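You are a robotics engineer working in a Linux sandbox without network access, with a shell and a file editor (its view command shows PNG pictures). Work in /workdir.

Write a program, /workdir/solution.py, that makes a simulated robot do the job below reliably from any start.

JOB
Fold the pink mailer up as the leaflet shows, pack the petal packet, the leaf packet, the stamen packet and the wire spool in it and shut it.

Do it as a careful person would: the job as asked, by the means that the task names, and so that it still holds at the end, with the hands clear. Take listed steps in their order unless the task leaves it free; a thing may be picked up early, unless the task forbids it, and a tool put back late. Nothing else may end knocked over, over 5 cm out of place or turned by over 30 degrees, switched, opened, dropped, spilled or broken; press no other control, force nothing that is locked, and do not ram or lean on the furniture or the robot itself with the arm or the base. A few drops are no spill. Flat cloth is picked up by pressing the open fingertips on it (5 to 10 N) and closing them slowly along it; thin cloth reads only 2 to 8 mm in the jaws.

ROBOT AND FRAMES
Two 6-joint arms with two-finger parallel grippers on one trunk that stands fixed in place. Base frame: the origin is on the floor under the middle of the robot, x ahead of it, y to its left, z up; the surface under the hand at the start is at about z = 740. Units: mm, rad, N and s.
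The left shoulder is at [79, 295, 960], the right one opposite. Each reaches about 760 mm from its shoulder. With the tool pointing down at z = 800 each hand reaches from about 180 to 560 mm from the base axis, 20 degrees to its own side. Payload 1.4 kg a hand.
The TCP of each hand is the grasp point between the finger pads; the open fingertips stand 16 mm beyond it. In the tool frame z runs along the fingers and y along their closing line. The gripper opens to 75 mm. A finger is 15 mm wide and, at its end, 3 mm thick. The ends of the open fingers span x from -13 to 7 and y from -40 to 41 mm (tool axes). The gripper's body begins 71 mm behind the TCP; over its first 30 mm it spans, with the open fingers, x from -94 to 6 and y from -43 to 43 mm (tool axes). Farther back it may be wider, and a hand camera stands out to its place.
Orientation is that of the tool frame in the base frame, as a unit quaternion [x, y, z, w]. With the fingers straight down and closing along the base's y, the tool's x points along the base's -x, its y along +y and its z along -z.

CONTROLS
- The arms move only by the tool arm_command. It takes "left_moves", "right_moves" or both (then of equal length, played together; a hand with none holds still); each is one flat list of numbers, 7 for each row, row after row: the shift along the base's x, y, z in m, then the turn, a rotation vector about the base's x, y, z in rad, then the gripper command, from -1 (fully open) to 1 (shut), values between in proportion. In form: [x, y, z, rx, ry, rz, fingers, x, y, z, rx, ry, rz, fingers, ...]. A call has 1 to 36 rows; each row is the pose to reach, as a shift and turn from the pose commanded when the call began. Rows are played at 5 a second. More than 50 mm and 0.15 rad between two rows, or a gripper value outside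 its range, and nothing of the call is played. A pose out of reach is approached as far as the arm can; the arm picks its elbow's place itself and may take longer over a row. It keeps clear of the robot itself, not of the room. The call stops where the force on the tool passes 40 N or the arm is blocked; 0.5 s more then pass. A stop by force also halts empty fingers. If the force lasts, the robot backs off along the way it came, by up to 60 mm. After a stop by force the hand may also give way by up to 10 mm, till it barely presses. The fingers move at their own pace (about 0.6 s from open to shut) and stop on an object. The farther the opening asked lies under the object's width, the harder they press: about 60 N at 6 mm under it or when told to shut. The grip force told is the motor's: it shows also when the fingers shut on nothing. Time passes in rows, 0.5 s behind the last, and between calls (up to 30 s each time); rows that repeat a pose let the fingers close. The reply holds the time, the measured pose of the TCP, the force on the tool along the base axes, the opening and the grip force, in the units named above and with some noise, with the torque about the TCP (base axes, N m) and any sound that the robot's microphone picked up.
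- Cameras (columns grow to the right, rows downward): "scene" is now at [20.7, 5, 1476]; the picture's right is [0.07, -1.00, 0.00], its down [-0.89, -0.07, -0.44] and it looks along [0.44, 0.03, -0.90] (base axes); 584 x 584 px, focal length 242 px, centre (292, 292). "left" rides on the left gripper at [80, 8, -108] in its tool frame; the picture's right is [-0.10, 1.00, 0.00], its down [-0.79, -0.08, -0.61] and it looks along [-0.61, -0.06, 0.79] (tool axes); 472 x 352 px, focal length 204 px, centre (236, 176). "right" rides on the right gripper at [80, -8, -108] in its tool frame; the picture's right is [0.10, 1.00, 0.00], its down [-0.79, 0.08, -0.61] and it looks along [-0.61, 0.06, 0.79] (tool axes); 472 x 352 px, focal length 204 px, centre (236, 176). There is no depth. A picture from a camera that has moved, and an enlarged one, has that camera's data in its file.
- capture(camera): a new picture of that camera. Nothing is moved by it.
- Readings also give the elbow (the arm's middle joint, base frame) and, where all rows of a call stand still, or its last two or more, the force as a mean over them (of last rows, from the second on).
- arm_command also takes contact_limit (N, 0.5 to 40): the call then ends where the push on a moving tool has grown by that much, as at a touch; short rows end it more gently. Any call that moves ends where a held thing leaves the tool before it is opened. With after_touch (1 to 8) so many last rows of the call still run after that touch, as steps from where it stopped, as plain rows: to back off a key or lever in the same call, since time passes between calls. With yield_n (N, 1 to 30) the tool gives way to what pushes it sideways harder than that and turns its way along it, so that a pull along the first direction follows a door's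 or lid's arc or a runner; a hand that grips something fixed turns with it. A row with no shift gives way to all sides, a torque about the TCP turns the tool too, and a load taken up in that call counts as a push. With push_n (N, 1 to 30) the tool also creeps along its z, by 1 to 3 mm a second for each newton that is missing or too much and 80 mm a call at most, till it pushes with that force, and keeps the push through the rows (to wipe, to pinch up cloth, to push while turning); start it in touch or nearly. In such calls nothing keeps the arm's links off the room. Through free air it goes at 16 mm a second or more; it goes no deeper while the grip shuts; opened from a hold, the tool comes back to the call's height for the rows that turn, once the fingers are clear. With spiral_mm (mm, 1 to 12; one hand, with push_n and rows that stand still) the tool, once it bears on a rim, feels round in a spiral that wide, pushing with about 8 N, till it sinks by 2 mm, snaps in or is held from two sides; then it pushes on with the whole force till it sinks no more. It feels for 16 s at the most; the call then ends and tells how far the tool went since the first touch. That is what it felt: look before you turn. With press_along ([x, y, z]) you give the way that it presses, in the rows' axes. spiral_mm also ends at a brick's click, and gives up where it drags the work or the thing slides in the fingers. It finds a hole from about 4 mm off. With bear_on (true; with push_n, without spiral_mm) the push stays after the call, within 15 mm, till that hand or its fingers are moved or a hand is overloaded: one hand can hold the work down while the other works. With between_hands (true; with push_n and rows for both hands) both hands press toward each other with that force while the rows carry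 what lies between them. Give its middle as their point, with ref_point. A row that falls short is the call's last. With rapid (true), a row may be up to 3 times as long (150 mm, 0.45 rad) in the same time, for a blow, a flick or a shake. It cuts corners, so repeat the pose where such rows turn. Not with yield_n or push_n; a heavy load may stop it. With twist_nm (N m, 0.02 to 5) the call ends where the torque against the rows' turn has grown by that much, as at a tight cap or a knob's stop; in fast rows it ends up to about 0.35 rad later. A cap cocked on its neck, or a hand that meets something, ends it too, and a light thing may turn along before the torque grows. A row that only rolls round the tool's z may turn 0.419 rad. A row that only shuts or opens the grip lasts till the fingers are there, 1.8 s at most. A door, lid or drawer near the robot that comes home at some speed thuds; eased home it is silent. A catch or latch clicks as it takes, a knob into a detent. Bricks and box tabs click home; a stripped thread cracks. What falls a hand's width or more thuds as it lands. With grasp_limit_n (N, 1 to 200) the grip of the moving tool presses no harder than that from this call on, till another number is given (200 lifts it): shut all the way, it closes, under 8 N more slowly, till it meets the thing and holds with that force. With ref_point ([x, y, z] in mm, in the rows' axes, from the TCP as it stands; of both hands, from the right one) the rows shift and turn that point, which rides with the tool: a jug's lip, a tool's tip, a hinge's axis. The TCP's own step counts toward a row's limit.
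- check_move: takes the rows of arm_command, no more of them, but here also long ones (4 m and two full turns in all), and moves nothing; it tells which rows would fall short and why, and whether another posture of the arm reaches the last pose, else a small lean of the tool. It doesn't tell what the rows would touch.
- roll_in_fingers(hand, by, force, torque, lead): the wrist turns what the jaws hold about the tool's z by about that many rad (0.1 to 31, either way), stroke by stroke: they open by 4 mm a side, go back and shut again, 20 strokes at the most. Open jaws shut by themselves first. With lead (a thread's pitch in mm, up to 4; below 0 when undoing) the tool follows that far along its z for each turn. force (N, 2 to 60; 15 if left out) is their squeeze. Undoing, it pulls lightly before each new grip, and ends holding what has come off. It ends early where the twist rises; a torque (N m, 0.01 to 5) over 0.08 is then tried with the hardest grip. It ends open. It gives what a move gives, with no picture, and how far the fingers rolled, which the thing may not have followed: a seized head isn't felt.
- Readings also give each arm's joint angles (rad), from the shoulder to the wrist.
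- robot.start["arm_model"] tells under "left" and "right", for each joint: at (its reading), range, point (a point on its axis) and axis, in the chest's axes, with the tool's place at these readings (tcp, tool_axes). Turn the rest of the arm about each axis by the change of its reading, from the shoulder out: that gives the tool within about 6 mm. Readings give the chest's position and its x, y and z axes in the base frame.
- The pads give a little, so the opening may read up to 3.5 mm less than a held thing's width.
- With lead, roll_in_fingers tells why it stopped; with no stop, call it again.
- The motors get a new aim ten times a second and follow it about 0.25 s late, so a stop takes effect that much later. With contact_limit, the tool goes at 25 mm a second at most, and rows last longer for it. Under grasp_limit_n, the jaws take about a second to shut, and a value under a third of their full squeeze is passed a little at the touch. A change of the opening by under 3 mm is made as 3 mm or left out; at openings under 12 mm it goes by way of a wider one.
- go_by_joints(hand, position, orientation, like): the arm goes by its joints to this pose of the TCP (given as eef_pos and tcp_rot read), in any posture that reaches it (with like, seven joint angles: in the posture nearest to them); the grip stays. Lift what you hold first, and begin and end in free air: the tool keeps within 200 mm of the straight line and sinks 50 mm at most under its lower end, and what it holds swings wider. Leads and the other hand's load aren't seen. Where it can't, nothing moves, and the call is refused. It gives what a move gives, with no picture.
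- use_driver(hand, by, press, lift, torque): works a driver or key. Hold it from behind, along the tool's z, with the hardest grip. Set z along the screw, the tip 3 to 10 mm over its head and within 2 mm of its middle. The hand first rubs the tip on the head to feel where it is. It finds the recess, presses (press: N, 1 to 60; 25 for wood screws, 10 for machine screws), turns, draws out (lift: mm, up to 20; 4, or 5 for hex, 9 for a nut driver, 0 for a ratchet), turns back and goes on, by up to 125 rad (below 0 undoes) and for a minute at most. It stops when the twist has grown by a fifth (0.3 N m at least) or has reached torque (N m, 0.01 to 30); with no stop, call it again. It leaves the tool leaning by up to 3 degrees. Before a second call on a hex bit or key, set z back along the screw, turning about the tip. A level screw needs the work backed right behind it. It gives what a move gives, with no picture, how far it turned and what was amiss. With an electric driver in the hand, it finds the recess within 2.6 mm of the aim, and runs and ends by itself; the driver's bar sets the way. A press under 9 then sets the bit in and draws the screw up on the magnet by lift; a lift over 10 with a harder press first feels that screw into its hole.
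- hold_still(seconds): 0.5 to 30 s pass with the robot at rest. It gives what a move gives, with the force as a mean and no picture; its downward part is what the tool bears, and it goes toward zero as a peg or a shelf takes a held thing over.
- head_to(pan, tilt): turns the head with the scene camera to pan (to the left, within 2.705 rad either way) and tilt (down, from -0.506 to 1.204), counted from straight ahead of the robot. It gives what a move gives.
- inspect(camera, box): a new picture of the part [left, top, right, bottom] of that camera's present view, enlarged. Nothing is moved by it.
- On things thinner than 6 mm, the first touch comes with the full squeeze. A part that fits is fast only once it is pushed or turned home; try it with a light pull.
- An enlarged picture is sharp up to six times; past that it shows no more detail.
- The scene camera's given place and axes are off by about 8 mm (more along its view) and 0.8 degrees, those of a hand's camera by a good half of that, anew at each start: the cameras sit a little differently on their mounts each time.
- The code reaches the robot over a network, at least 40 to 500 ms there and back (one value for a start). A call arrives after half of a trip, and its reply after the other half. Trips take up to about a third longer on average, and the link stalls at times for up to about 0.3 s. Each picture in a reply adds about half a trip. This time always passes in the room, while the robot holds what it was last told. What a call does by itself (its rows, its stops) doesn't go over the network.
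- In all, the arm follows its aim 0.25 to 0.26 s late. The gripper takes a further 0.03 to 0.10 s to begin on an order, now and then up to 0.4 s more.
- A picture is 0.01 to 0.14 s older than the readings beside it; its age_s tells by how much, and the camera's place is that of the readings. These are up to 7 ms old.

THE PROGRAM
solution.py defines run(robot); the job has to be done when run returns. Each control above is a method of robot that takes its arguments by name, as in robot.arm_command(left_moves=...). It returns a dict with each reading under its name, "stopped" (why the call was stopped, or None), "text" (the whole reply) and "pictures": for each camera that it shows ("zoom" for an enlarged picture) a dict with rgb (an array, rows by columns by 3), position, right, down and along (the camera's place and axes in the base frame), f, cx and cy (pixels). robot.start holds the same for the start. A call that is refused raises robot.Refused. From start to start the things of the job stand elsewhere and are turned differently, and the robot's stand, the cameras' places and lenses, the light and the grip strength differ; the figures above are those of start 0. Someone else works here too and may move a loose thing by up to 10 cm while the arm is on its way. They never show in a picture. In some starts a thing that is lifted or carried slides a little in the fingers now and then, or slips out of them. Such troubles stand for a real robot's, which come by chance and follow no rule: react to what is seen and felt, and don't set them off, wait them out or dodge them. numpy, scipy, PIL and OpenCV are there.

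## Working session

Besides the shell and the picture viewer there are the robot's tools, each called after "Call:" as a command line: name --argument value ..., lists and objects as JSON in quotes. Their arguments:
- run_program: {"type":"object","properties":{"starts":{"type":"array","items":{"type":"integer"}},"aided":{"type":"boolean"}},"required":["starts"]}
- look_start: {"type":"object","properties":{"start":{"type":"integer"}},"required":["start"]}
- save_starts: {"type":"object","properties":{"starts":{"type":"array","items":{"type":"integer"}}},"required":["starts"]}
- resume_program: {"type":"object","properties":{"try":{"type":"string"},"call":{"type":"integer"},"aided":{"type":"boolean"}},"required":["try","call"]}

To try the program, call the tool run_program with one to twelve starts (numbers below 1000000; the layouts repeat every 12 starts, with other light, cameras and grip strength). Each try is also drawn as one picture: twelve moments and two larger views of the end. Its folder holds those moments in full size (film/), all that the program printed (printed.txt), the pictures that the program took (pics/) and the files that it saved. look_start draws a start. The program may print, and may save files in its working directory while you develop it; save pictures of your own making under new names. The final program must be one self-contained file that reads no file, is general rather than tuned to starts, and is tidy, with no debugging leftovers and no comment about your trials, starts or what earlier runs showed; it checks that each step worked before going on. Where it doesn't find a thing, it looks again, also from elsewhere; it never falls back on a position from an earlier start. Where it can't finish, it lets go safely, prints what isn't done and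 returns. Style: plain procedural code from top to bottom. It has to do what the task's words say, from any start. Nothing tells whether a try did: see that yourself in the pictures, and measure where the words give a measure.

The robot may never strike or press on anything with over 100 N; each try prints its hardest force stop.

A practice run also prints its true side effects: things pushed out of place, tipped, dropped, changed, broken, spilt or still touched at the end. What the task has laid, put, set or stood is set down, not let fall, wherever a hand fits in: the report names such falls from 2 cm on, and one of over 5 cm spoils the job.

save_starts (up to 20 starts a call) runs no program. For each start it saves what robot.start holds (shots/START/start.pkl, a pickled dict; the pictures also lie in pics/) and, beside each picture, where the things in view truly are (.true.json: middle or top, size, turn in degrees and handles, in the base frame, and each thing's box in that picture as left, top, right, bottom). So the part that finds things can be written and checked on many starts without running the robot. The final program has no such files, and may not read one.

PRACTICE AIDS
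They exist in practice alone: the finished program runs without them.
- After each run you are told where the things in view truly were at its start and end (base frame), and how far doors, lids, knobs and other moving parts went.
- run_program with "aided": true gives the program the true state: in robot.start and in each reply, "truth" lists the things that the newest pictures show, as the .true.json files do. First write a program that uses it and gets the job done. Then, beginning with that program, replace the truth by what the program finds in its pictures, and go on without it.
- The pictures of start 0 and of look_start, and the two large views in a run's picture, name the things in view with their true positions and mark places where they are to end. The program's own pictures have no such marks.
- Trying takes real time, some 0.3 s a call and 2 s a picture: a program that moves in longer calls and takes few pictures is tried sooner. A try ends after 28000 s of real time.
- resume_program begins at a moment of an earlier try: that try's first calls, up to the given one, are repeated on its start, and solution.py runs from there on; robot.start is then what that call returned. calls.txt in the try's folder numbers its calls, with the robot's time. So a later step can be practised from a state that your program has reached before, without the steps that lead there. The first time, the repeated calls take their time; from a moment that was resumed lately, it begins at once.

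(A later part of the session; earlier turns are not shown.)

Call:
run_program --starts '[0]' --aided true

```text
start 0: the program ran to its end; ended at 15 s after 33 calls; force stops 0; side effects: none; picture: runs/016_start0/film.png
truly, at the start (base frame, mm): pink mailer middle [365.0, 81.0, 741.0], turned -89.0 degrees; petal packet middle [385.0, 404.0, 749.0], turned -99.0 degrees; pink mailer inside top [369.0, 81.0, 743.0], turned -89.0 degrees; leaf packet middle [489.0, 312.0, 748.0], turned 140.0 degrees; stamen packet middle [276.0, -341.0, 748.0], turned 123.0 degrees; wire spool middle [445.0, -329.0, 748.0], turned -89.0 degrees; pink mailer left outer wall middle [362.0, 211.0, 741.0], turned to -0.0 degrees (shut 90.0, open 0.0); pink mailer left wall top middle [361.0, 246.0, 741.0], turned to 0.0 degrees (shut 90.0, open 0.0); pink mailer left front ear middle [276.0, 199.0, 741.0], turned to -0.0 degrees (shut 90.0, open 0.0); pink mailer left inner wall middle [361.0, 280.0, 741.0], turned to 0.0 degrees (shut 90.0, open 0.0); pink mailer left back ear middle [449.0, 203.0, 741.0], turned to 0.0 degrees (shut 90.0, open 0.0); pink mailer right front ear middle [282.0, -41.0, 741.0], turned to -0.0 degrees (shut 90.0, open 0.0); pink mailer front wall middle [278.0, 79.0, 741.0], turned to 0.0 degrees (shut 90.0, open 0.0); pink mailer right wall top middle [369.0, -84.0, 741.0], turned to 0.0 degrees (shut 90.0, open 0.0); pink mailer right outer wall middle [368.0, -49.0, 741.0], turned to -0.0 degrees (shut 90.0, open 0.0); pink mailer right inner wall middle [370.0, -118.0, 741.0], turned to 0.0 degrees (shut 90.0, open 0.0)
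truly, at the end (base frame, mm): pink mailer middle [365.0, 81.0, 741.0], turned -89.0 degrees; petal packet middle [385.0, 404.0, 749.0], turned -99.0 degrees; pink mailer inside top [369.0, 81.0, 743.0], turned -89.0 degrees; leaf packet middle [489.0, 312.0, 748.0], turned 140.0 degrees; stamen packet middle [276.0, -341.0, 748.0], turned 123.0 degrees; wire spool middle [445.0, -329.0, 748.0], turned -89.0 degrees; pink mailer left outer wall middle [362.0, 211.0, 741.0], turned to -0.0 degrees (shut 90.0, open 0.0); pink mailer left wall top middle [361.0, 246.0, 741.0], turned to 0.0 degrees (shut 90.0, open 0.0); pink mailer left front ear middle [276.0, 199.0, 741.0], turned to -0.0 degrees (shut 90.0, open 0.0); pink mailer left inner wall middle [361.0, 280.0, 741.0], turned to 0.0 degrees (shut 90.0, open 0.0); pink mailer left back ear middle [449.0, 203.0, 741.0], turned to 0.0 degrees (shut 90.0, open 0.0); pink mailer front wall middle [278.0, 79.0, 741.0], turned to 0.0 degrees (shut 90.0, open 0.0); pink mailer back wall middle [453.0, 83.0, 741.0], turned to -0.0 degrees (shut 90.0, open 0.0); pink mailer left lid wing middle [537.0, 195.0, 741.0], turned to 0.0 degrees (shut 90.0, open 0.0); pink mailer lid middle [540.0, 85.0, 741.0], turned to -0.0 degrees (shut 90.0, open 0.0); pink mailer right front ear middle [282.0, -41.0, 741.0], turned to -0.0 degrees (shut 90.0, open 0.0)
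truly, parts that move: pink mailer left outer wall turns from 90 (shut) to 0 (open) degrees: -0 at the start, -0 to -0 on the way, -0 at the end; pink mailer left wall top turns from 90 (shut) to 0 (open) degrees: 0 at the start, 0 to 0 on the way, 0 at the end; pink mailer left front ear turns from 90 (shut) to 0 (open) degrees: -0 at the start, -0 to -0 on the way, -0 at the end; pink mailer left inner wall turns from 90 (shut) to 0 (open) degrees: 0 at the start, 0 to 0 on the way, 0 at the end; pink mailer left back ear turns from 90 (shut) to 0 (open) degrees: 0 at the start, 0 to 0 on the way, 0 at the end; pink mailer right front ear turns from 90 (shut) to 0 (open) degrees: -0 at the start, -0 to -0 on the way, -0 at the end; pink mailer front wall turns from 90 (shut) to 0 (open) degrees: 0 at the start, 0 to 0 on the way, 0 at the end; pink mailer right wall top turns from 90 (shut) to 0 (open) degrees: 0 at the start, 0 to 0 on the way, 0 at the end
```

```bash
cd /workdir/dev; python3 - <<'E'
import pickle,glob
o=pickle.load(open(sorted(glob.glob('../runs/*'))[-1]+'/out.pkl','rb'))
print(o[0][4][:700]); print(o[2][4][:700])
E
```

```text
left hand would fall short: row 28, 29, 30, 31, 32, 33, 34 (row 28: the arm would meet the robot's body; short by 8.0 mm and 0.0 rad; no clear posture reaches the last pose from here)
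left hand would fall short: row 28, 29, 30, 31, 32, 33, 34 (row 28: the arm would meet the robot's body; short by 8.0 mm and 0.0 rad; no clear posture reaches the last pose from here)
```

```bash
cd /workdir; ls dev runs
```

```text
dev:
a2.py
a3.py
a4.py
a5.py
a6.py
a7.py
a8.py
a9.py
cal.pkl
cal_const.py
card.py
devlib.py
dry.py
e1.py
e10.py
e11.py
e2.py
e3.py
e4.py
e5.py
e6.py
e7.py
e8.py
e9.py
geo.py
kin.py
lg.sh
lib0.py
lib1.py
lib2.py
lib3.py
mk.sh
mont.py
plot.py
steps.py
t1.py
t2.py
vis0.py

runs:
002_start0
003_start0
004_start0
004_start1
005_start0
005_start5
006_start0
007_start0
008_start0
009_start0
010_start0
011_start0
012_start0
013_start0
014_start0
015_start0
016_start0
```

```bash
cd /workdir/dev; cat lib3.py; cat card.py
```

```text
import numpy as np, cv2
from scipy.spatial.transform import Rotation as Rot
np.set_printoptions(precision=1, suppress=True, linewidth=200)
TABLE=740.0
TIP=np.array([0,0,16.0]); UP=np.array([0,0,1.0])
HANDS=('left','right'); SIDE={'left':1,'right':-1}; OTHER={'left':'right','right':'left'}
KP=np.array([80,80,80,10,10,10.])
BAND=np.array([5.5,20,14.5,12,12,11.5])/1000
BIAS=np.array([0,-2,-2,0,0,0])/1000
FLEX=0.125/KP; BACK=-0.0017
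J6=[0,1,3,4,5,6]
S={}; W=dict
LOG=open('log.txt','w') if __name__!='__main__' else None
def log(*a): print(*a,file=LOG,flush=True)
def V(*a): return np.array(a,float)
def unit(v): v=np.asarray(v,float); return v/np.linalg.norm(v)
def wrap(a,period=360): return (a+period/2)%period-period/2
def rodr(a,t):
    K=np.array([[0,-a[2],a[1]],[a[2],0,-a[0]],[-a[1],a[0],0]]); return np.eye(3)+np.sin(t)*K+(1-np.cos(t))*K@K
def rot(axis,deg): return rodr(unit(axis),np.radians(deg))
def rvec(R): return Rot.from_matrix(R).as_rotvec()
def cs(deg): return V(np.cos(np.radians(deg)),np.sin(np.radians(deg)),0)
def frame(z,y):
    z=unit(z); y=np.asarray(y,float); y=unit(y-z*(y@z)); return np.column_stack([np.cross(y,z),y,z])
def hand(az=0,lean_to=0,lean=0):
    return rot(cs(lean_to+90),lean)@rot(UP,az)@np.diag([-1.,1,-1])
def arm_model(start,h):
    m=start['arm_model'][h]
    return dict(at=np.array(m['at'])[J6],rng=np.clip(np.array(m['range'])[J6]+[.06,-.06],[[-9],[-9],[.3],[-9],[-9],[-9]],9),pt=np.array(m['point'])[J6]+[0,0,960.],
                ax=np.array([unit(m['axis'][j]) for j in J6]),tcp=np.array(m['tcp'])+[0,0,960.],R=Rot.from_matrix(np.array(m['tool_axes']).T).as_matrix())
def fk(m,q,jac=False):
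    R=np.eye(3); t=np.zeros(3); ax=[]; pt=[]
    for j in range(6):
        ax.append(R@m['ax'][j]); pt.append(R@m['pt'][j]+t)
        Rj=rodr(m['ax'][j],q[j]-m['at'][j])
        t=t+R@(m['pt'][j]-Rj@m['pt'][j]); R=R@Rj
    Rt=R@m['R']; p=R@m['tcp']+t+Rt@TIP
    if not jac: return p,Rt
    ax=np.array(ax); pt=np.array(pt)
    return p,Rt,np.vstack([np.cross(ax,p-pt).T,ax.T]),pt
def ik(m,p,R,q):
    """Joint angles for a tip pose; at a joint limit the hand's lean gives way before its place does."""
    q=np.array(q,float); w=V(1,1,1,40,40,40); lo,hi=m['rng'].T
    for _ in range(80):
        pp,RR,J,_=fk(m,q,True)
        e=np.r_[p-pp,rvec(R@RR.T)]*w; J=J*w[:,None]; pull=J.T@e
        J=J*~(((q<=lo)&(pull<0))|((q>=hi)&(pull>0)))
        d=np.linalg.solve(J.T@J+(1+e@e/20)*np.eye(6),J.T@e)
        if np.abs(d).max()<2e-5: break
        q=np.clip(q+d*min(1,0.3/np.abs(d).max()),lo,hi)
    return q,np.linalg.norm(e[:3]),np.degrees(np.linalg.norm(e[3:])/40)
def solve(h,p,R):
    m=S[h]['t']; tries=[]
    for roll in(0,-1.5,1.5):
        tries.append(ik(m,p,R,V(m['at'][0],.3,1.6,1.0,1.57,roll)))
        if tries[-1][1]+tries[-1][2]<.2: break
    return min(tries,key=lambda t:t[1]+t[2])
def grav(m,q):
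    p,R,J,pt=fk(m,q,True); ax=J[3:].T
    com=np.array([(pt[1]+pt[2])/2,(pt[2]+pt[3])/2,(pt[3]+pt[4])/2,(pt[4]+pt[5])/2,pt[5]+R@[0,0,45]]); w=np.array([1.4,1.0,.45,.4,.75])*9.81/1000
    arm=np.array([(w[max(j-1,0):,None]*(com[max(j-1,0):]-pt[j])).sum(0) for j in range(6)])
    return ax[:,1]*arm[:,0]-ax[:,0]*arm[:,1]
def true_model(m,x):
    x=np.array(x); Rb=Rot.from_rotvec(x[15:18]).as_matrix(); o=m['pt'][0]
    return dict(at=m['at']-x[:6],rng=m['rng'],pt=(m['pt']-o)@Rb.T+o+x[12:15],ax=m['ax']@Rb.T,tcp=Rb@(m['tcp']-o)+o+x[12:15],R=Rb@m['R'])
def read(h):
    R=Rot.from_quat(S['last'][h+'_tcp_rot']).as_matrix()
    return np.array(S['last'][h+'_eef_pos'])+R@TIP,R
def joints(h): return np.array(S['last'][h+'_joint angles'])[J6]
def link_angles(h):
    a=S[h]; q=joints(h); return q+FLEX*grav(a['m'],q)+BACK*a['s']
def where(h): return fk(S[h]['t'],link_angles(h))
def set_cal(h,x):
    a=S[h]; a['t']=true_model(a['m'],x); a['x']=np.array(x); a['qd']=link_angles(h); a['p'],a['R']=where(h)
def init(robot,model=None):
    S['robot']=robot; S['last']=robot.start
    for h in HANDS:
        S[h]=dict(m=arm_model(model or robot.start,h),qc=joints(h),cmd=read(h),g=robot.start[h+'_opening'],F=V(0,0,0),at=V(0,0,0),s=np.zeros(6),off=np.zeros(6))
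        set_cal(h,np.zeros(18))
def expand(h,way,speed):
    a=S[h]; out=[]; p0,R0,g0,F0,q,at=a['p'],a['R'],a['g'],a['F'],a['qd'],a['at']
    for w in way:
        p,R,g,F=np.asarray(w.get('p',p0),float)+w.get('by',0),w.get('R',R0),w.get('g',g0),np.asarray(w.get('F',F0),float)
        at=np.asarray(w.get('at',at),float); rv=rvec(R@R0.T); sp=w.get('v',speed); q0=q
        turn=np.linalg.norm(rv)
        if w.get('swing'): q1=solve(h,p,R)[0]; turn=max(turn,np.abs(q1-q0).max()); a['off']=np.zeros(6)
        n=w.get('n') or int(max(1,np.ceil(np.linalg.norm(p-p0)/sp),np.ceil(turn/min(0.13,sp*0.008))))
        for k in range(1,n+1):
            pk,Rk=p0+(p-p0)*k/n,Rot.from_rotvec(rv*k/n).as_matrix()@R0
            if w.get('swing') and k<n: q=q0+(q1-q0)*k/n; Rk=fk(a['t'],q)[1]
            q,e,er=ik(a['t'],pk,Rk,q)
            if e>2 or er>4 and (k==n or not w.get('swing')): log('UNREACHABLE',h,pk,round(e),round(er),q*10); assert e<25
            out.append(dict(qd=q,p=pk,R=Rk,g=g,at=at,F=F0+(F-F0)*k/n))
        p0,R0,g0,F0=p,R,g,F
    return out
def compensate(h,rows):
    a=S[h]; q=a['qd']; s=a['s'].copy(); m=a['m']
    for r in rows:
        s=np.clip(s+(r['qd']-q)/0.0015,-1,1); q=r['qd']
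        J=fk(m,q,True)[2]
        r['s']=s; r['qc']=np.clip(q+a['off']-FLEX*grav(m,q)+s*(BAND-BACK)+BIAS+J.T@np.r_[r['F'],np.cross(r['R']@r['at'],r['F'])]/1000*(1/KP+FLEX),m['rng'][:,0]-0.05,m['rng'][:,1]+0.05)
def tcp(c): return c[0]-c[1]@TIP
def play(rows,**kw):
    n=max(len(v) for v in rows.values())
    for h in rows: rows[h]+=[dict(rows[h][-1]) for _ in range(n-len(rows[h]))]; compensate(h,rows[h])
    fine={h:[] for h in rows}
    for i in range(n):
        prev={h:(fine[h][-1] if fine[h] else S[h]) for h in rows}; k=1
        for h in rows:
            c=rows[h][i]['cmd']=fk(S[h]['m'],rows[h][i]['qc'])
            k=max(k,np.linalg.norm(tcp(c)-tcp(prev[h]['cmd']))/46,np.linalg.norm(rvec(c[1]@prev[h]['cmd'][1].T))/0.14)
        k=int(np.ceil(k))
        for h in rows:
            for j in range(1,k):
                qc=prev[h]['qc']+(rows[h][i]['qc']-prev[h]['qc'])*j/k
                fine[h].append(dict(rows[h][i],qc=qc,cmd=fk(S[h]['m'],qc)))
            fine[h].append(rows[h][i])
    for i in range(0,len(fine[h]),36):
        args={}
        for h in rows:
            c0=S[h]['cmd']
            args[h+'_moves']=[float(x) for r in fine[h][i:i+36] for x in [*(tcp(r['cmd'])-tcp(c0))/1000,*rvec(r['cmd'][1]@c0[1].T),np.clip(1-2*r['g']/75,-1,1)]]
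        if 'dry' in S: S['dry']({h:fine[h][i:i+36] for h in rows})
        r=S['last']=S['robot'].arm_command(**args,**kw); S['calls']=S.get('calls',0)+1
        for h in rows: S[h].update(fine[h][i:i+36][-1])
        extra=[l for l in r['text'].splitlines() if not l.startswith(('time_s','left_','right_','chest','head pan','left joints','right joints'))]
        if extra: log('NOTE',r['time_s'],extra)
    return r
def move(ways,speed=30,**kw):
    return play({h:expand(h,w if isinstance(w,list) else [w],speed) for h,w in ways.items()},**kw)
def settle(*hands,tol=1.0):
    for _ in range(3):
        todo=[h for h in hands if np.linalg.norm(where(h)[0]-fk(S[h]['t'],S[h]['qd'])[0])>tol]
        if 'dbg' in S: log('   settle',[where(h)[0]-S[h]['p'] for h in hands])
        if not todo: return
        for h in todo:
            a=S[h]; e=a['qd']-link_angles(h); big=np.abs(e)>0.0012
            a['off']=a['off']+np.clip(e,-.015,.015)*(big&(e*a['s']>0)); a['s']=np.where(big,np.sign(e),a['s'])
        move({h:W(n=1) for h in todo})
def force(h):
    a=S[h]; q=joints(h); J=fk(a['m'],q,True)[2][:3]/1000
    w=1/(KP*BAND)
    return np.linalg.lstsq(J.T*w[:,None],(a['qc']-a['off']-BIAS-a['s']*BAND-q)*KP*w,rcond=None)[0]
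def proj(c,P):
    d=np.asarray(P,float)-c['position']; z=d@c['along']
    return np.stack([c['cx']+c['f']*(d@c['right'])/z,c['cy']+c['f']*(d@c['down'])/z],-1)
def B(X,Y,Z=0.):
    x,y,a=S['box']; return V(x+X*np.cos(a)-Y*np.sin(a),y+X*np.sin(a)+Y*np.cos(a),TABLE+Z)
def D(X,Y,Z=0.): return B(X,Y,Z)-B(0,0,0)
def unB(p): return V(*[(p-B(0,0))@D(*e) for e in np.eye(3)])
def psi(): return wrap(np.degrees(S['box'][2])+90)
def H(h,az=0,lean_to=0,lean=0):
    """hand() in the mailer's frame, written for the left hand and mirrored for the right."""
    return hand(psi()+SIDE[h]*az,psi()+SIDE[h]*lean_to,lean)
def P(h,out,Y,Z=0.):
    """A point of the mailer's frame, `out` mm toward this hand's own side."""
    return B(-SIDE[h]*out,Y,Z)
def sync(h):
    a=S[h]; p,R=read(h)
    r=S['last']=S['robot'].go_by_joints(hand=h,position=[float(v) for v in p-R@TIP],orientation=Rot.from_matrix(R).as_quat().tolist(),like=S['last'][h+'_joint angles'])
    a['cmd']=(p,R); a['qc']=ik(a['m'],p,R,joints(h))[0]; a['s']=np.zeros(6); a['off']=np.zeros(6); a['F']=V(0,0,0); set_cal(h,a['x'])
def mirrored(pts): return [(-x,y) for x,y in pts[::-1]]
def both(pts): return pts+mirrored(pts)
PANELS={'base':(None,None,None,both([(98.3,-56.5),(98.3,56.5)])),
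 'front':('base',(0,-56.5),(0,-1),both([(0.1,-107.5),(7.4,-110.6),(10.5,-118),(94.8,-118),(94.8,-56.5)])),
 'back':('base',(0,56.5),(0,1),both([(94.8,56.5),(94.8,117.5),(86.8,119.5)])),
 'lid':('back',(0,119.5),(0,1),both([(86.8,119.5),(86.8,229.6)])),
 'tuck':('lid',(0,229.6),(0,1),both([(81.8,229.6),(81.8,266.5),(79.2,276),(72.2,283.6),(62,286.6)]))}
for s,k in((1,'R'),(-1,'L')):
    for name,parent,x,pts in(('outer','base',98.3,[(98.3,-57.8),(161.2,-57.8),(161.2,57.8),(98.3,57.8)]),('top','outer'+k,161.2,[(161.2,-53.8),(168,-53.8),(168,53.8),(161.2,53.8)]),
        ('inner','top'+k,168,[(168,-53.8),(227.6,-50.4),(227.6,50.4),(168,53.8)]),('frontear','front',94.8,[(94.8,-116.5),(122,-114.6),(146,-100.8),(146,-63),(142.5,-59.5),(94.8,-59.5)]),
        ('backear','back',94.8,[(94.8,59.5),(142.5,59.5),(146,63),(146,101.3),(122,115.6),(94.8,117.5)]),('wing','lid',86.8,[(86.8,122),(99,124.6),(114.2,134.7),(126.8,149),(140.2,168.5),(140.2,203.7),(86.8,222.6)])):
        PANELS[name+k]=(parent,(s*x,0),(s,0),pts if s>0 else mirrored(pts))
def panel_frame(name,ang,box):
    parent,hinge,out,_=PANELS[name]
    if parent is None: return rodr([0,0,1],box[2]),V(box[0],box[1],TABLE+1.5)
    R,t=panel_frame(parent,ang,box); Rh=rodr([out[1],-out[0],0],np.radians(ang.get(name,0))); o=V(*hinge,0)
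    return R@Rh,t+R@(o-Rh@o)
def on(name,X,Y,Z=0.,**ang):
    R,t=panel_frame(name,{**S.get('ang',{}),**ang},S['box']); return t+R@V(X,Y,Z)
```

```bash
cd /workdir/dev; cat devlib.py steps.py geo.py dry.py; cat mk.sh lg.sh
```

```text
SHORT={'front wall':'front','back wall':'back','lid':'lid','tuck flap':'tuck'}
for _s,_k in(('left','L'),('right','R')):
    SHORT.update({_s+' outer wall':'outer'+_k,_s+' wall top':'top'+_k,_s+' inner wall':'inner'+_k,_s+' front ear':'frontear'+_k,_s+' back ear':'backear'+_k,_s+' lid wing':'wing'+_k})
def st(tag='',*hands):
    r=S['last']
    if 'dry' in S: S['mark'](tag); return
    for h in hands:
        p,R=where(h); a=S[h]
        log(tag,h[0],'at',unB(p),'err',unB(p)-unB(a['p']),'rot%.0f'%np.degrees(np.linalg.norm(rvec(R@a['R'].T))),'F',unB(B(0,0)+force(h)),'op',r[h+'_opening'])
    angles(r,'' if hands else tag)
def angles(r,tag=''):
    d={SHORT.get(t['name'].replace('pink mailer ',''),t['name']):round(t['now']) for t in r.get('truth',[]) if 'now' in t}
    old=S.setdefault('shown',{}); ch={k:v for k,v in d.items() if abs(v-old.get(k,0))>1}; old.update(ch)
    b=[(t['centre'],t['yaw'],t['tilt']) for t in r.get('truth',[]) if t['name']=='pink mailer']
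    log('   ',tag,' '.join('%s=%d'%kv for kv in ch.items()),b if b!=S.get('shownb') else ''); S['shownb']=b
    return d
def zoom(P,mm):
    if 'dry' in S: return {}
    if 'scene' not in S: S['scene']=S['robot'].start['pictures'].get('scene') or S['robot'].capture(camera='scene')['pictures']['scene']
    c=S['scene']
    u,v=proj(c,P); s=mm*c['f']/np.linalg.norm(np.asarray(P)-c['position'])/2
    return S['robot'].inspect(camera='scene',box=[int(u-s),int(v-s),int(u+s),int(v+s)])
def look(tag='',mm=560,**expect):
    if 'dry' in S: S['ang'].update(expect); return
    r=zoom(B(0,40,20),mm); S['ang'].update(angles(r,'LOOK %s call %d t=%.0f'%(tag,S.get('calls',0),r.get('time_s',0))))
    for t in r.get('truth',[]):
        if t['name']=='pink mailer': S['box']=[t['centre'][0],t['centre'][1],np.radians(t['yaw'])]
def setup(robot,s=0,box=(365,81,-89),**ang):
    init(robot,AM[s]); S['box']=[box[0],box[1],np.radians(box[2])]; S['ang']=ang
    for h in HANDS: set_cal(h,CAL[s][h])
    if robot.start['time_s']>0:
        for h in HANDS: sync(h)
def rest(*hands):
    move({h:W(p=V(300,SIDE[h]*330,900),R=hand(),F=(0,0,0),swing=1) for h in hands or HANDS},speed=40)
def rise(h,z):
    """Way point straight above the hand's present place."""
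    return W(p=V(*S[h]['p'][:2],max(S[h]['p'][2],TABLE+z)))
def slide_blank(goal):
    """Press two fingertips on the card and carry it to the pose `goal`, by 50 degrees at the most."""
    start=np.array(S['box']); turn=np.clip(wrap(np.degrees(goal[2]-start[2])),-50,50); yaw=start[2]+np.radians(turn)
    pivot=V(0,45,0); c0=B(*pivot); c1=V(goal[0],goal[1],TABLE)+rodr(UP,goal[2])@pivot
    upright=S['ang'].get('back',0)>30
    spot={h:(P(h,150,-5,3) if upright else B(0,15,3)+SIDE[h]*100*cs(90-turn/2)) for h in HANDS}
    R={h:hand(0,SIDE[h]*135,22) for h in HANDS}
    move({h:[W(p=spot[h]+UP*60,R=R[h],g=0,swing=1),W(p=spot[h]+UP*8)] for h in HANDS}); settle(*HANDS,tol=2)
    path={h:[c0+(c1-c0)*t+rot(UP,turn*t)@(spot[h]-c0) for t in np.linspace(0,1,9)] for h in HANDS}
    n=int(max(np.linalg.norm(path[h][1]-path[h][0]) for h in HANDS)/12)+1
    move({h:[W(p=spot[h],n=2),W(F=-UP*3.5,n=2)]+[W(p=b,F=-UP*3.5+1.6*unit(b-a+1e-6),n=n) for a,b in zip(path[h],path[h][1:])]+[W(n=1)] for h in HANDS}); st('slid',*HANDS)
    move({h:[W(F=(0,0,0),n=2),W(by=UP*50,v=20)] for h in HANDS})
    if 'dry' in S: S['box']=[*(c1-rodr(UP,yaw)@pivot)[:2],yaw]
def place_blank(x,y,lid):
    goal=V(x,y,np.radians(lid-90))
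    for _ in range(6):
        if np.linalg.norm(goal[:2]-S['box'][:2])<15 and abs(wrap(psi()-lid))<5: return
        slide_blank(goal); rest(); look('placed')
def roll_up(h,edge,out,L,amax,side=0,press=18,squeeze=10,name=None):
    """Pin the card with one finger, catch a flap's edge with the other and roll the hand so that the flap rises."""
    R0=frame(-UP,out); sg=1 if R0[:,0]@cs(-SIDE[h]*225)>0 else -1; R0=frame(-UP,out*sg); R0=R0@rot([0,1,0],-side); ax=np.cross(out,UP)
    A=edge+out*(5-75)+UP*(3+5*np.sin(np.radians(side)))
    def pose(a,g=75):
        R=rot(ax,a)@R0; return W(p=A+R[:,1]*sg*g/2,R=R)
    w=pose(-2.3)
    move({h:[W(p=w['p']+UP*60,R=w['R'],g=75,swing=1),W(p=w['p']+UP*10,v=20)]}); settle(h)
    move({h:[W(p=w['p'],n=2),W(F=-UP*press,at=[0,-sg*15,0],n=3),W(n=1)]},grasp_limit_n=squeeze); st('down',h)
    move({h:[W(pose(-2.3,70),g=0,n=6)]}); st('shut',h)
    g=S['last'][h+'_opening'] if 'dry' not in S else 70; d=g-L; way=[]
    for t in np.linspace(0,amax,int(amax/7)+1)[1:]:
        e=L*cs(t)+V(d,0,0)
        way.append(W(pose(np.degrees(np.arctan2(e[1],e[0]))-2.3,np.linalg.norm(e)),at=[0,-sg*36,0],n=1,ang={name:t}))
    k=len(way)//2
    move({h:way[:k]}); st('half',h)
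    move({h:way[k:]+[W(n=10,ang={name:t})]}); st('top',h)
    move({h:[W(by=S[h]['R'][:,1]*sg*((75-np.linalg.norm(e))/2+3),g=75,F=[0,0,0],n=4,ang={name:amax/2}),W(by=S[h]['R']@[0,0,-35],ang={name:amax/3}),W(by=UP*50,ang={name:amax/3})]}); st('released')
exec(open('/workdir/dev/lib3.py').read().replace("LOG=open('log.txt','w') if __name__!='__main__' else None","LOG=None")); exec(open('/workdir/dev/cal_const.py').read()); exec(open('/workdir/dev/card.py').read())
M={h:arm_model(AM[0],h) for h in HANDS}
def hand_parts(g,h='left'):
    U=[0,20,28,40,60,75]; XL=[-5,-22,-29,-40,-65,-94]; T=np.interp(U,[0,28,75],[3,7,22]); parts=[]; w=56-g/6
    for s in(1,-1):
        for i in range(5):
            parts.append(('fing' if i else 'tip',[(x,s*(g/2+t),-U[j]) for j in(i,i+1) for x,t in((6,0),(6,T[j]),(XL[j],T[j]*.8),(XL[j],0))]))
    parts.append(('body',[(x,y,-u) for u in(78,105) for x,y in((10,-w),(10,w),(-94,w),(-94,-w))]))
    parts.append(('wrist',[(x,y,-u) for u in(105,250) for x,y in((-14,-28),(-14,28),(-85,28),(-85,-28))]))
    c=8 if h=='left' else -8
    parts.append(('cam',[(x,c+y,-u) for u in(108,142) for x,y in((98,-13),(98,13),(64,13),(64,-13))]))
    parts.append(('rod',[(x,c*.5+y,-u) for u in(119,129) for x,y in((64,-5),(64,5),(-14,5),(-14,-5))]))
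    return [(n,np.array(p,float)) for n,p in parts]
def cloud(c,step=5):
    n=[max(2,int(np.linalg.norm(c[i]-c[0])/step)+2) for i in(1,3,4)]
    a,b,d=np.meshgrid(*[np.linspace(0,1,k) for k in n],indexing='ij'); m=(a%1==0)|(b%1==0)|(d%1==0); a,b,d=a[m,None],b[m,None],d[m,None]
    q=lambda k:(c[k]*(1-a)+c[k+1]*a)*(1-b)+(c[k+3]*(1-a)+c[k+2]*a)*b
    return q(0)*(1-d)+q(4)*d
_C={}
def hand_cloud(h,p,R,g):
    k=(h,round(g))
    if k not in _C:
        ps=[(n,cloud(c)) for n,c in hand_parts(g,h)]; _C[k]=np.array([n for n,c in ps for _ in c]),np.vstack([c for n,c in ps])
    return _C[k][0],p+_C[k][1]@R.T
def poly_dist(P,poly):
    poly=np.array(poly,float); d=np.full(len(P),1e9); ins=np.zeros(len(P),bool)
    for a,b in zip(poly,np.roll(poly,-1,0)):
        t=np.clip((P-a)@(b-a)/((b-a)@(b-a)+1e-9),0,1); d=np.minimum(d,np.linalg.norm(P-a-t[:,None]*(b-a),axis=1))
        ins^=((a[1]>P[:,1])!=(b[1]>P[:,1]))&(P[:,0]<(b[0]-a[0])*(P[:,1]-a[1])/(b[1]-a[1]+1e-12)+a[0])
    return np.where(ins,-d,d)
def clear(h,p,R,g,ang=None,lim=8):
    N,P=hand_cloud(h,p,R,g); out={}
    for n in PANELS:
        Rp,t=panel_frame(n,S.get('ang',{}) if ang is None else ang,S['box']); Q=(P-t)@Rp; m=abs(Q[:,2])<lim+2
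        if not m.any(): continue
        e=poly_dist(Q[m,:2],PANELS[n][3]); z=abs(Q[m,2])-1.5
        d=np.where(z<1.2,np.where(e<0,e,e),np.hypot(np.maximum(e,0),z)); d=np.where((z<1.2)&(e<0)&(N[m]=='tip'),z,d)
        for part in set(N[m][d<lim]): out[n+'/'+part]=round(d[N[m]==part].min())
    for part in set(N[P[:,2]<TABLE+lim]): out['table/'+part]=round(P[N==part,2].min()-TABLE)
    return out
def reach(h,p,R,q=None):
    m=M[h]; best=None
    for q0 in([q] if q is not None else [])+[m['at']]:
        qq,e,er=ik(m,p,R,q0); e+=er
        if best is None or e<best[1]-.1: best=qq,e
        if e<.5: break
    q,e=best; pt=fk(m,q,True)[3]; mg=np.minimum(q-m['rng'][:,0],m['rng'][:,1]-q)
    return q,e,mg,pt
def plate(h,p,R,g,pt):
    P=np.vstack([hand_cloud(h,p,R,g)[1][::7]]); d=lambda P:np.hypot(np.maximum(P[:,0]-150,0),np.maximum(abs(P[:,2]-890)-12,0))
    return min(d(P).min(),d(pt[3:5]).min()-35)
def report(tag,h,p,R,g=0,ang=None,lim=6):
    q,e,mg,pt=reach(h,p,R); j=mg.argmin()
    print(tag,h[0],'OK' if e<1 else 'ERR%.0f'%e,'j%d m%.2f'%(j,mg[j]),'plate%.0f'%plate(h,p,R,g,pt),clear(h,p,R,g,ang,lim))
def render(hands,ang,az=200,el=35,size=480,scale=.8,ctr=None):
    a,e=np.radians(az),np.radians(el); v=V(np.cos(a)*np.cos(e),np.sin(a)*np.cos(e),np.sin(e)); r=unit(np.cross(UP,v)); u=np.cross(v,r); ctr=B(0,0,60) if ctr is None else ctr
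    pts=[];col=[]
    for n in PANELS:
        Rp,t=panel_frame(n,ang,S['box']); poly=np.array(PANELS[n][3]); lo,hi=poly.min(0),poly.max(0); G=np.stack(np.meshgrid(np.arange(lo[0],hi[0],1.),np.arange(lo[1],hi[1],1.)),-1).reshape(-1,2)
        d=poly_dist(G,poly); G=G[d<0]; pts.append(t+np.c_[G,0*G[:,0]]@Rp.T); col.append(np.where(d[d<0,None]>-1.5,V(90,60,130),V(200,170,245)*(.65+.35*abs(Rp[:,2]@unit(V(.3,.5,1))))))
    for h,p,R,g in hands:
        for n,c in hand_parts(g,h):
            P=cloud(c,1.2); pts.append(p+P@R.T); k=V(110,110,110)+(V(60,0,0) if h=='left' else V(0,50,0)); col.append(k*(.55+.6*((P-P.mean(0))@R.T@unit(V(.3,.2,1))/60+.5).clip(0,1))[:,None])
        pt=reach(h,p,R)[3]
        for i in range(1,4):
            P=pt[i]+np.linspace(0,1,300)[:,None]*(pt[i+1]-pt[i]); pts.append(P); col.append(np.zeros_like(P))
    P=np.vstack(pts)-ctr; C=np.vstack(col); o=np.argsort(P@v); x=(size/2+scale*P[o]@r).astype(int); y=(size/2-scale*P[o]@u).astype(int); m=(x>=0)&(x<size-1)&(y>=0)&(y<size-1)
    im=np.full((size,size,3),235,np.uint8)
    for dx,dy in((1,0),(0,1),(0,0)): im[y[m]+dy,x[m]+dx]=C[o][m].clip(0,255)
    return im
# dry run of ../solution.py: python3 dry.py [tags to render...]
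import sys,pickle
src=open('/workdir/solution.py').read(); exec(src)
g=open('/workdir/dev/geo.py').read().split('\n',1)[1]; exec(g)
class Fake:
    def __init__(s):
        s.start=pickle.load(open('/workdir/shots/0/start.pkl','rb')); s.r={k:v for k,v in s.start.items() if k!='pictures'}; s.r['text']=''; s.t=0; s.n=0
    def arm_command(s,**kw): s.n+=1; return s.r
    def hold_still(s,seconds): s.t+=seconds; return s.r
rb=Fake(); worst={}; ims=[]
def dry(rows):
    for h,rs in rows.items():
        r=rs[-1]; a=S[h]; q=r['qd']-FLEX*grav(a['m'],r['qd'])-BACK*r['s']; p,R=fk(a['m'],q)
        rb.r[h+'_joint angles']=list(np.insert(q,2,0)); rb.r[h+'_eef_pos']=p-R@TIP; rb.r[h+'_tcp_rot']=Rot.from_matrix(R).as_quat(); rb.r[h+'_opening']=r['g']
    rb.t+=len(rs)*.2+.8
    for i in range(len(rs)):
        cur={h:(rows[h][i] if h in rows else S[h]) for h in HANDS}; cl={}
        for h in HANDS:
            r=cur[h]; p,R=fk(S[h]['t'],r['qd']); N,Pp=hand_cloud(h,p,R,r['g']); pt=fk(S[h]['t'],r['qd'],True)[3]; cl[h]=(Pp[::25],pt)
            if h not in rows: continue
            d=plate(h,p,R,r['g'],pt)
            if d<15: worst[h[0]+' plate']=min(worst.get(h[0]+' plate',99),round(d))
            for k,v in clear(h,p,R,r['g'],r.get('ang'),lim=2).items():
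                if 'tip' not in k: worst[h[0]+' '+k]=min(worst.get(h[0]+' '+k,99),v)
        d=np.linalg.norm(cl['left'][0][:,None]-cl['right'][0],axis=2).min()
        if d<40: worst['hands']=min(worst.get('hands',99),round(d))
def mark(tag):
    print(tag,'t=%.0f n=%d'%(rb.t,rb.n),dict(worst)); worst.clear()
    if str(tag) in sys.argv[1:]:
        hs=[(h,*fk(S[h]['t'],S[h]['qd']),S[h]['g']) for h in HANDS]
        ims.append(np.vstack([render(hs,S['ang'],180,55,size=400,scale=.7),render(hs,S['ang'],90,10,size=400,scale=.7)]))
S['dry']=dry; S['mark']=mark
_e=expand
def expand(h,way,speed):
    out=[]; a=S[h]; keep={k:a[k] for k in('p','R','g','F','qd','at')}
    for w in way:
        rs=_e(h,[w],speed)
        for r in rs:
            if 'ang' in w and r is rs[-1]: last=r['ang']={**S['ang'],**w['ang']}
            elif 'ang' in w: r['ang']={'skip':1}
        a.update({k:rs[-1][k] for k in keep}); out+=rs
    a.update(keep); return out
_c=clear
def clear(h,p,R,g,ang=None,lim=8): return {} if ang and 'skip' in ang else _c(h,p,R,g,ang,lim)
run(rb); mark('end')
if ims: cv2.imwrite('/workdir/v.png',np.hstack(ims))
#!/bin/bash
cd /workdir/dev; cat "$@" > ../solution.py
#!/bin/bash
d=$(ls -d /workdir/runs/* | tail -1); cat $d/log.txt $d/printed.txt 2>/dev/null; date
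```

```bash
cd /workdir; cat dev/e11.py; python3 -c "
import pickle,re
o=pickle.load(open('runs/016_start0/out.pkl','rb'))
for R,y,z,xs,t in o:
    m=re.findall(r'[Rr]ows? (\d+)',t)
    print(y,z,R[:,2].round(2),R[:,0].round(2),m[:3], xs[int(m[0])-1] if m else None, t[:150].replace('\n',' ') if z==790 and y==0 else '')
"
```

```text
import re,pickle
def run(robot):
    setup(robot); h='left'; move({'right':W(p=V(350,-380,950))}); out=[]
    for R in(hand(0),hand(-100),hand(50,180,25),hand(0,135,35)):
        for y in(0,150):
            for z in(750,790,830,880):
                c0=S[h]['cmd']; xs=np.arange(380,110,-8.); rows=[]
                for x in xs: rows+=[*(tcp((V(x,y,z),R))-tcp(c0))/1000,*rvec(R@c0[1].T),0.]
                t=robot.check_move(left_moves=[float(v) for v in rows])['text']; out.append((R,y,z,xs,t))
    pickle.dump(out,open('out.pkl','wb'))
0 750 [ 0.  0. -1.] [-1.  0.  0.] ['28', '28'] 164.0 
0 790 [ 0.  0. -1.] [-1.  0.  0.] ['28', '28'] 164.0 left hand would fall short: row 28, 29, 30, 31, 32, 33, 34 (row 28: the arm would meet the robot's body; short by 8.0 mm and 0.0 rad; no clear posture
0 830 [ 0.  0. -1.] [-1.  0.  0.] ['28', '28'] 164.0 
0 880 [ 0.  0. -1.] [-1.  0.  0.] [] None 
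150 750 [ 0.  0. -1.] [-1.  0.  0.] ['28', '28'] 164.0 
150 790 [ 0.  0. -1.] [-1.  0.  0.] ['28', '28'] 164.0 
150 830 [ 0.  0. -1.] [-1.  0.  0.] ['28', '28'] 164.0 
150 880 [ 0.  0. -1.] [-1.  0.  0.] [] None 
0 750 [ 0.  0. -1.] [0.17 0.98 0.  ] ['19', '19'] 236.0 
0 790 [ 0.  0. -1.] [0.17 0.98 0.  ] ['19', '19'] 236.0 left hand would fall short: row 19, 20, 21, 22, 23, 24, 25, 26, 27, 28, 29, 30, 31, 32, 33, 34 (row 19: the arm would meet the robot's body; short by 
0 830 [ 0.  0. -1.] [0.17 0.98 0.  ] ['23', '23'] 204.0 
0 880 [ 0.  0. -1.] [0.17 0.98 0.  ] [] None 
150 750 [ 0.  0. -1.] [0.17 0.98 0.  ] ['19', '19'] 236.0 
150 790 [ 0.  0. -1.] [0.17 0.98 0.  ] ['19', '19'] 236.0 
150 830 [ 0.  0. -1.] [0.17 0.98 0.  ] ['23', '23'] 204.0 
150 880 [ 0.  0. -1.] [0.17 0.98 0.  ] [] None 
0 750 [ 0.42 -0.   -0.91] [-0.58 -0.77 -0.27] ['12', '12'] 292.0 
0 790 [ 0.42 -0.   -0.91] [-0.58 -0.77 -0.27] ['19', '19'] 236.0 left hand would fall short: row 19, 20, 21, 22, 23, 24, 25, 26, 27, 28, 29, 30, 31, 32, 33, 34 (row 19: the arm would meet the robot's body; short by 
0 830 [ 0.42 -0.   -0.91] [-0.58 -0.77 -0.27] ['21', '21'] 220.0 
0 880 [ 0.42 -0.   -0.91] [-0.58 -0.77 -0.27] ['23', '23'] 204.0 
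150 750 [ 0.42 -0.   -0.91] [-0.58 -0.77 -0.27] ['12', '12'] 292.0 
150 790 [ 0.42 -0.   -0.91] [-0.58 -0.77 -0.27] ['19', '19'] 236.0 
150 830 [ 0.42 -0.   -0.91] [-0.58 -0.77 -0.27] ['21', '21'] 220.0 
150 880 [ 0.42 -0.   -0.91] [-0.58 -0.77 -0.27] ['30', '30'] 148.0 
0 750 [ 0.41 -0.41 -0.82] [-0.91 -0.09 -0.41] ['10', '10'] 308.0 
0 790 [ 0.41 -0.41 -0.82] [-0.91 -0.09 -0.41] ['11', '11'] 300.0 left hand would fall short: row 11, 12, 13, 14, 15, 16, 17, 18, 19, 20, 21, 22, 23, 24, 25, 26, 27, 28, 29, 30, 31, 32, 33, 34 (row 11: the arm would 
0 830 [ 0.41 -0.41 -0.82] [-0.91 -0.09 -0.41] ['25', '25'] 188.0 
0 880 [ 0.41 -0.41 -0.82] [-0.91 -0.09 -0.41] [] None 
150 750 [ 0.41 -0.41 -0.82] [-0.91 -0.09 -0.41] ['10', '10'] 308.0 
150 790 [ 0.41 -0.41 -0.82] [-0.91 -0.09 -0.41] ['11', '11'] 300.0 
150 830 [ 0.41 -0.41 -0.82] [-0.91 -0.09 -0.41] ['23', '23'] 204.0 
150 880 [ 0.41 -0.41 -0.82] [-0.91 -0.09 -0.41] [] None 
```

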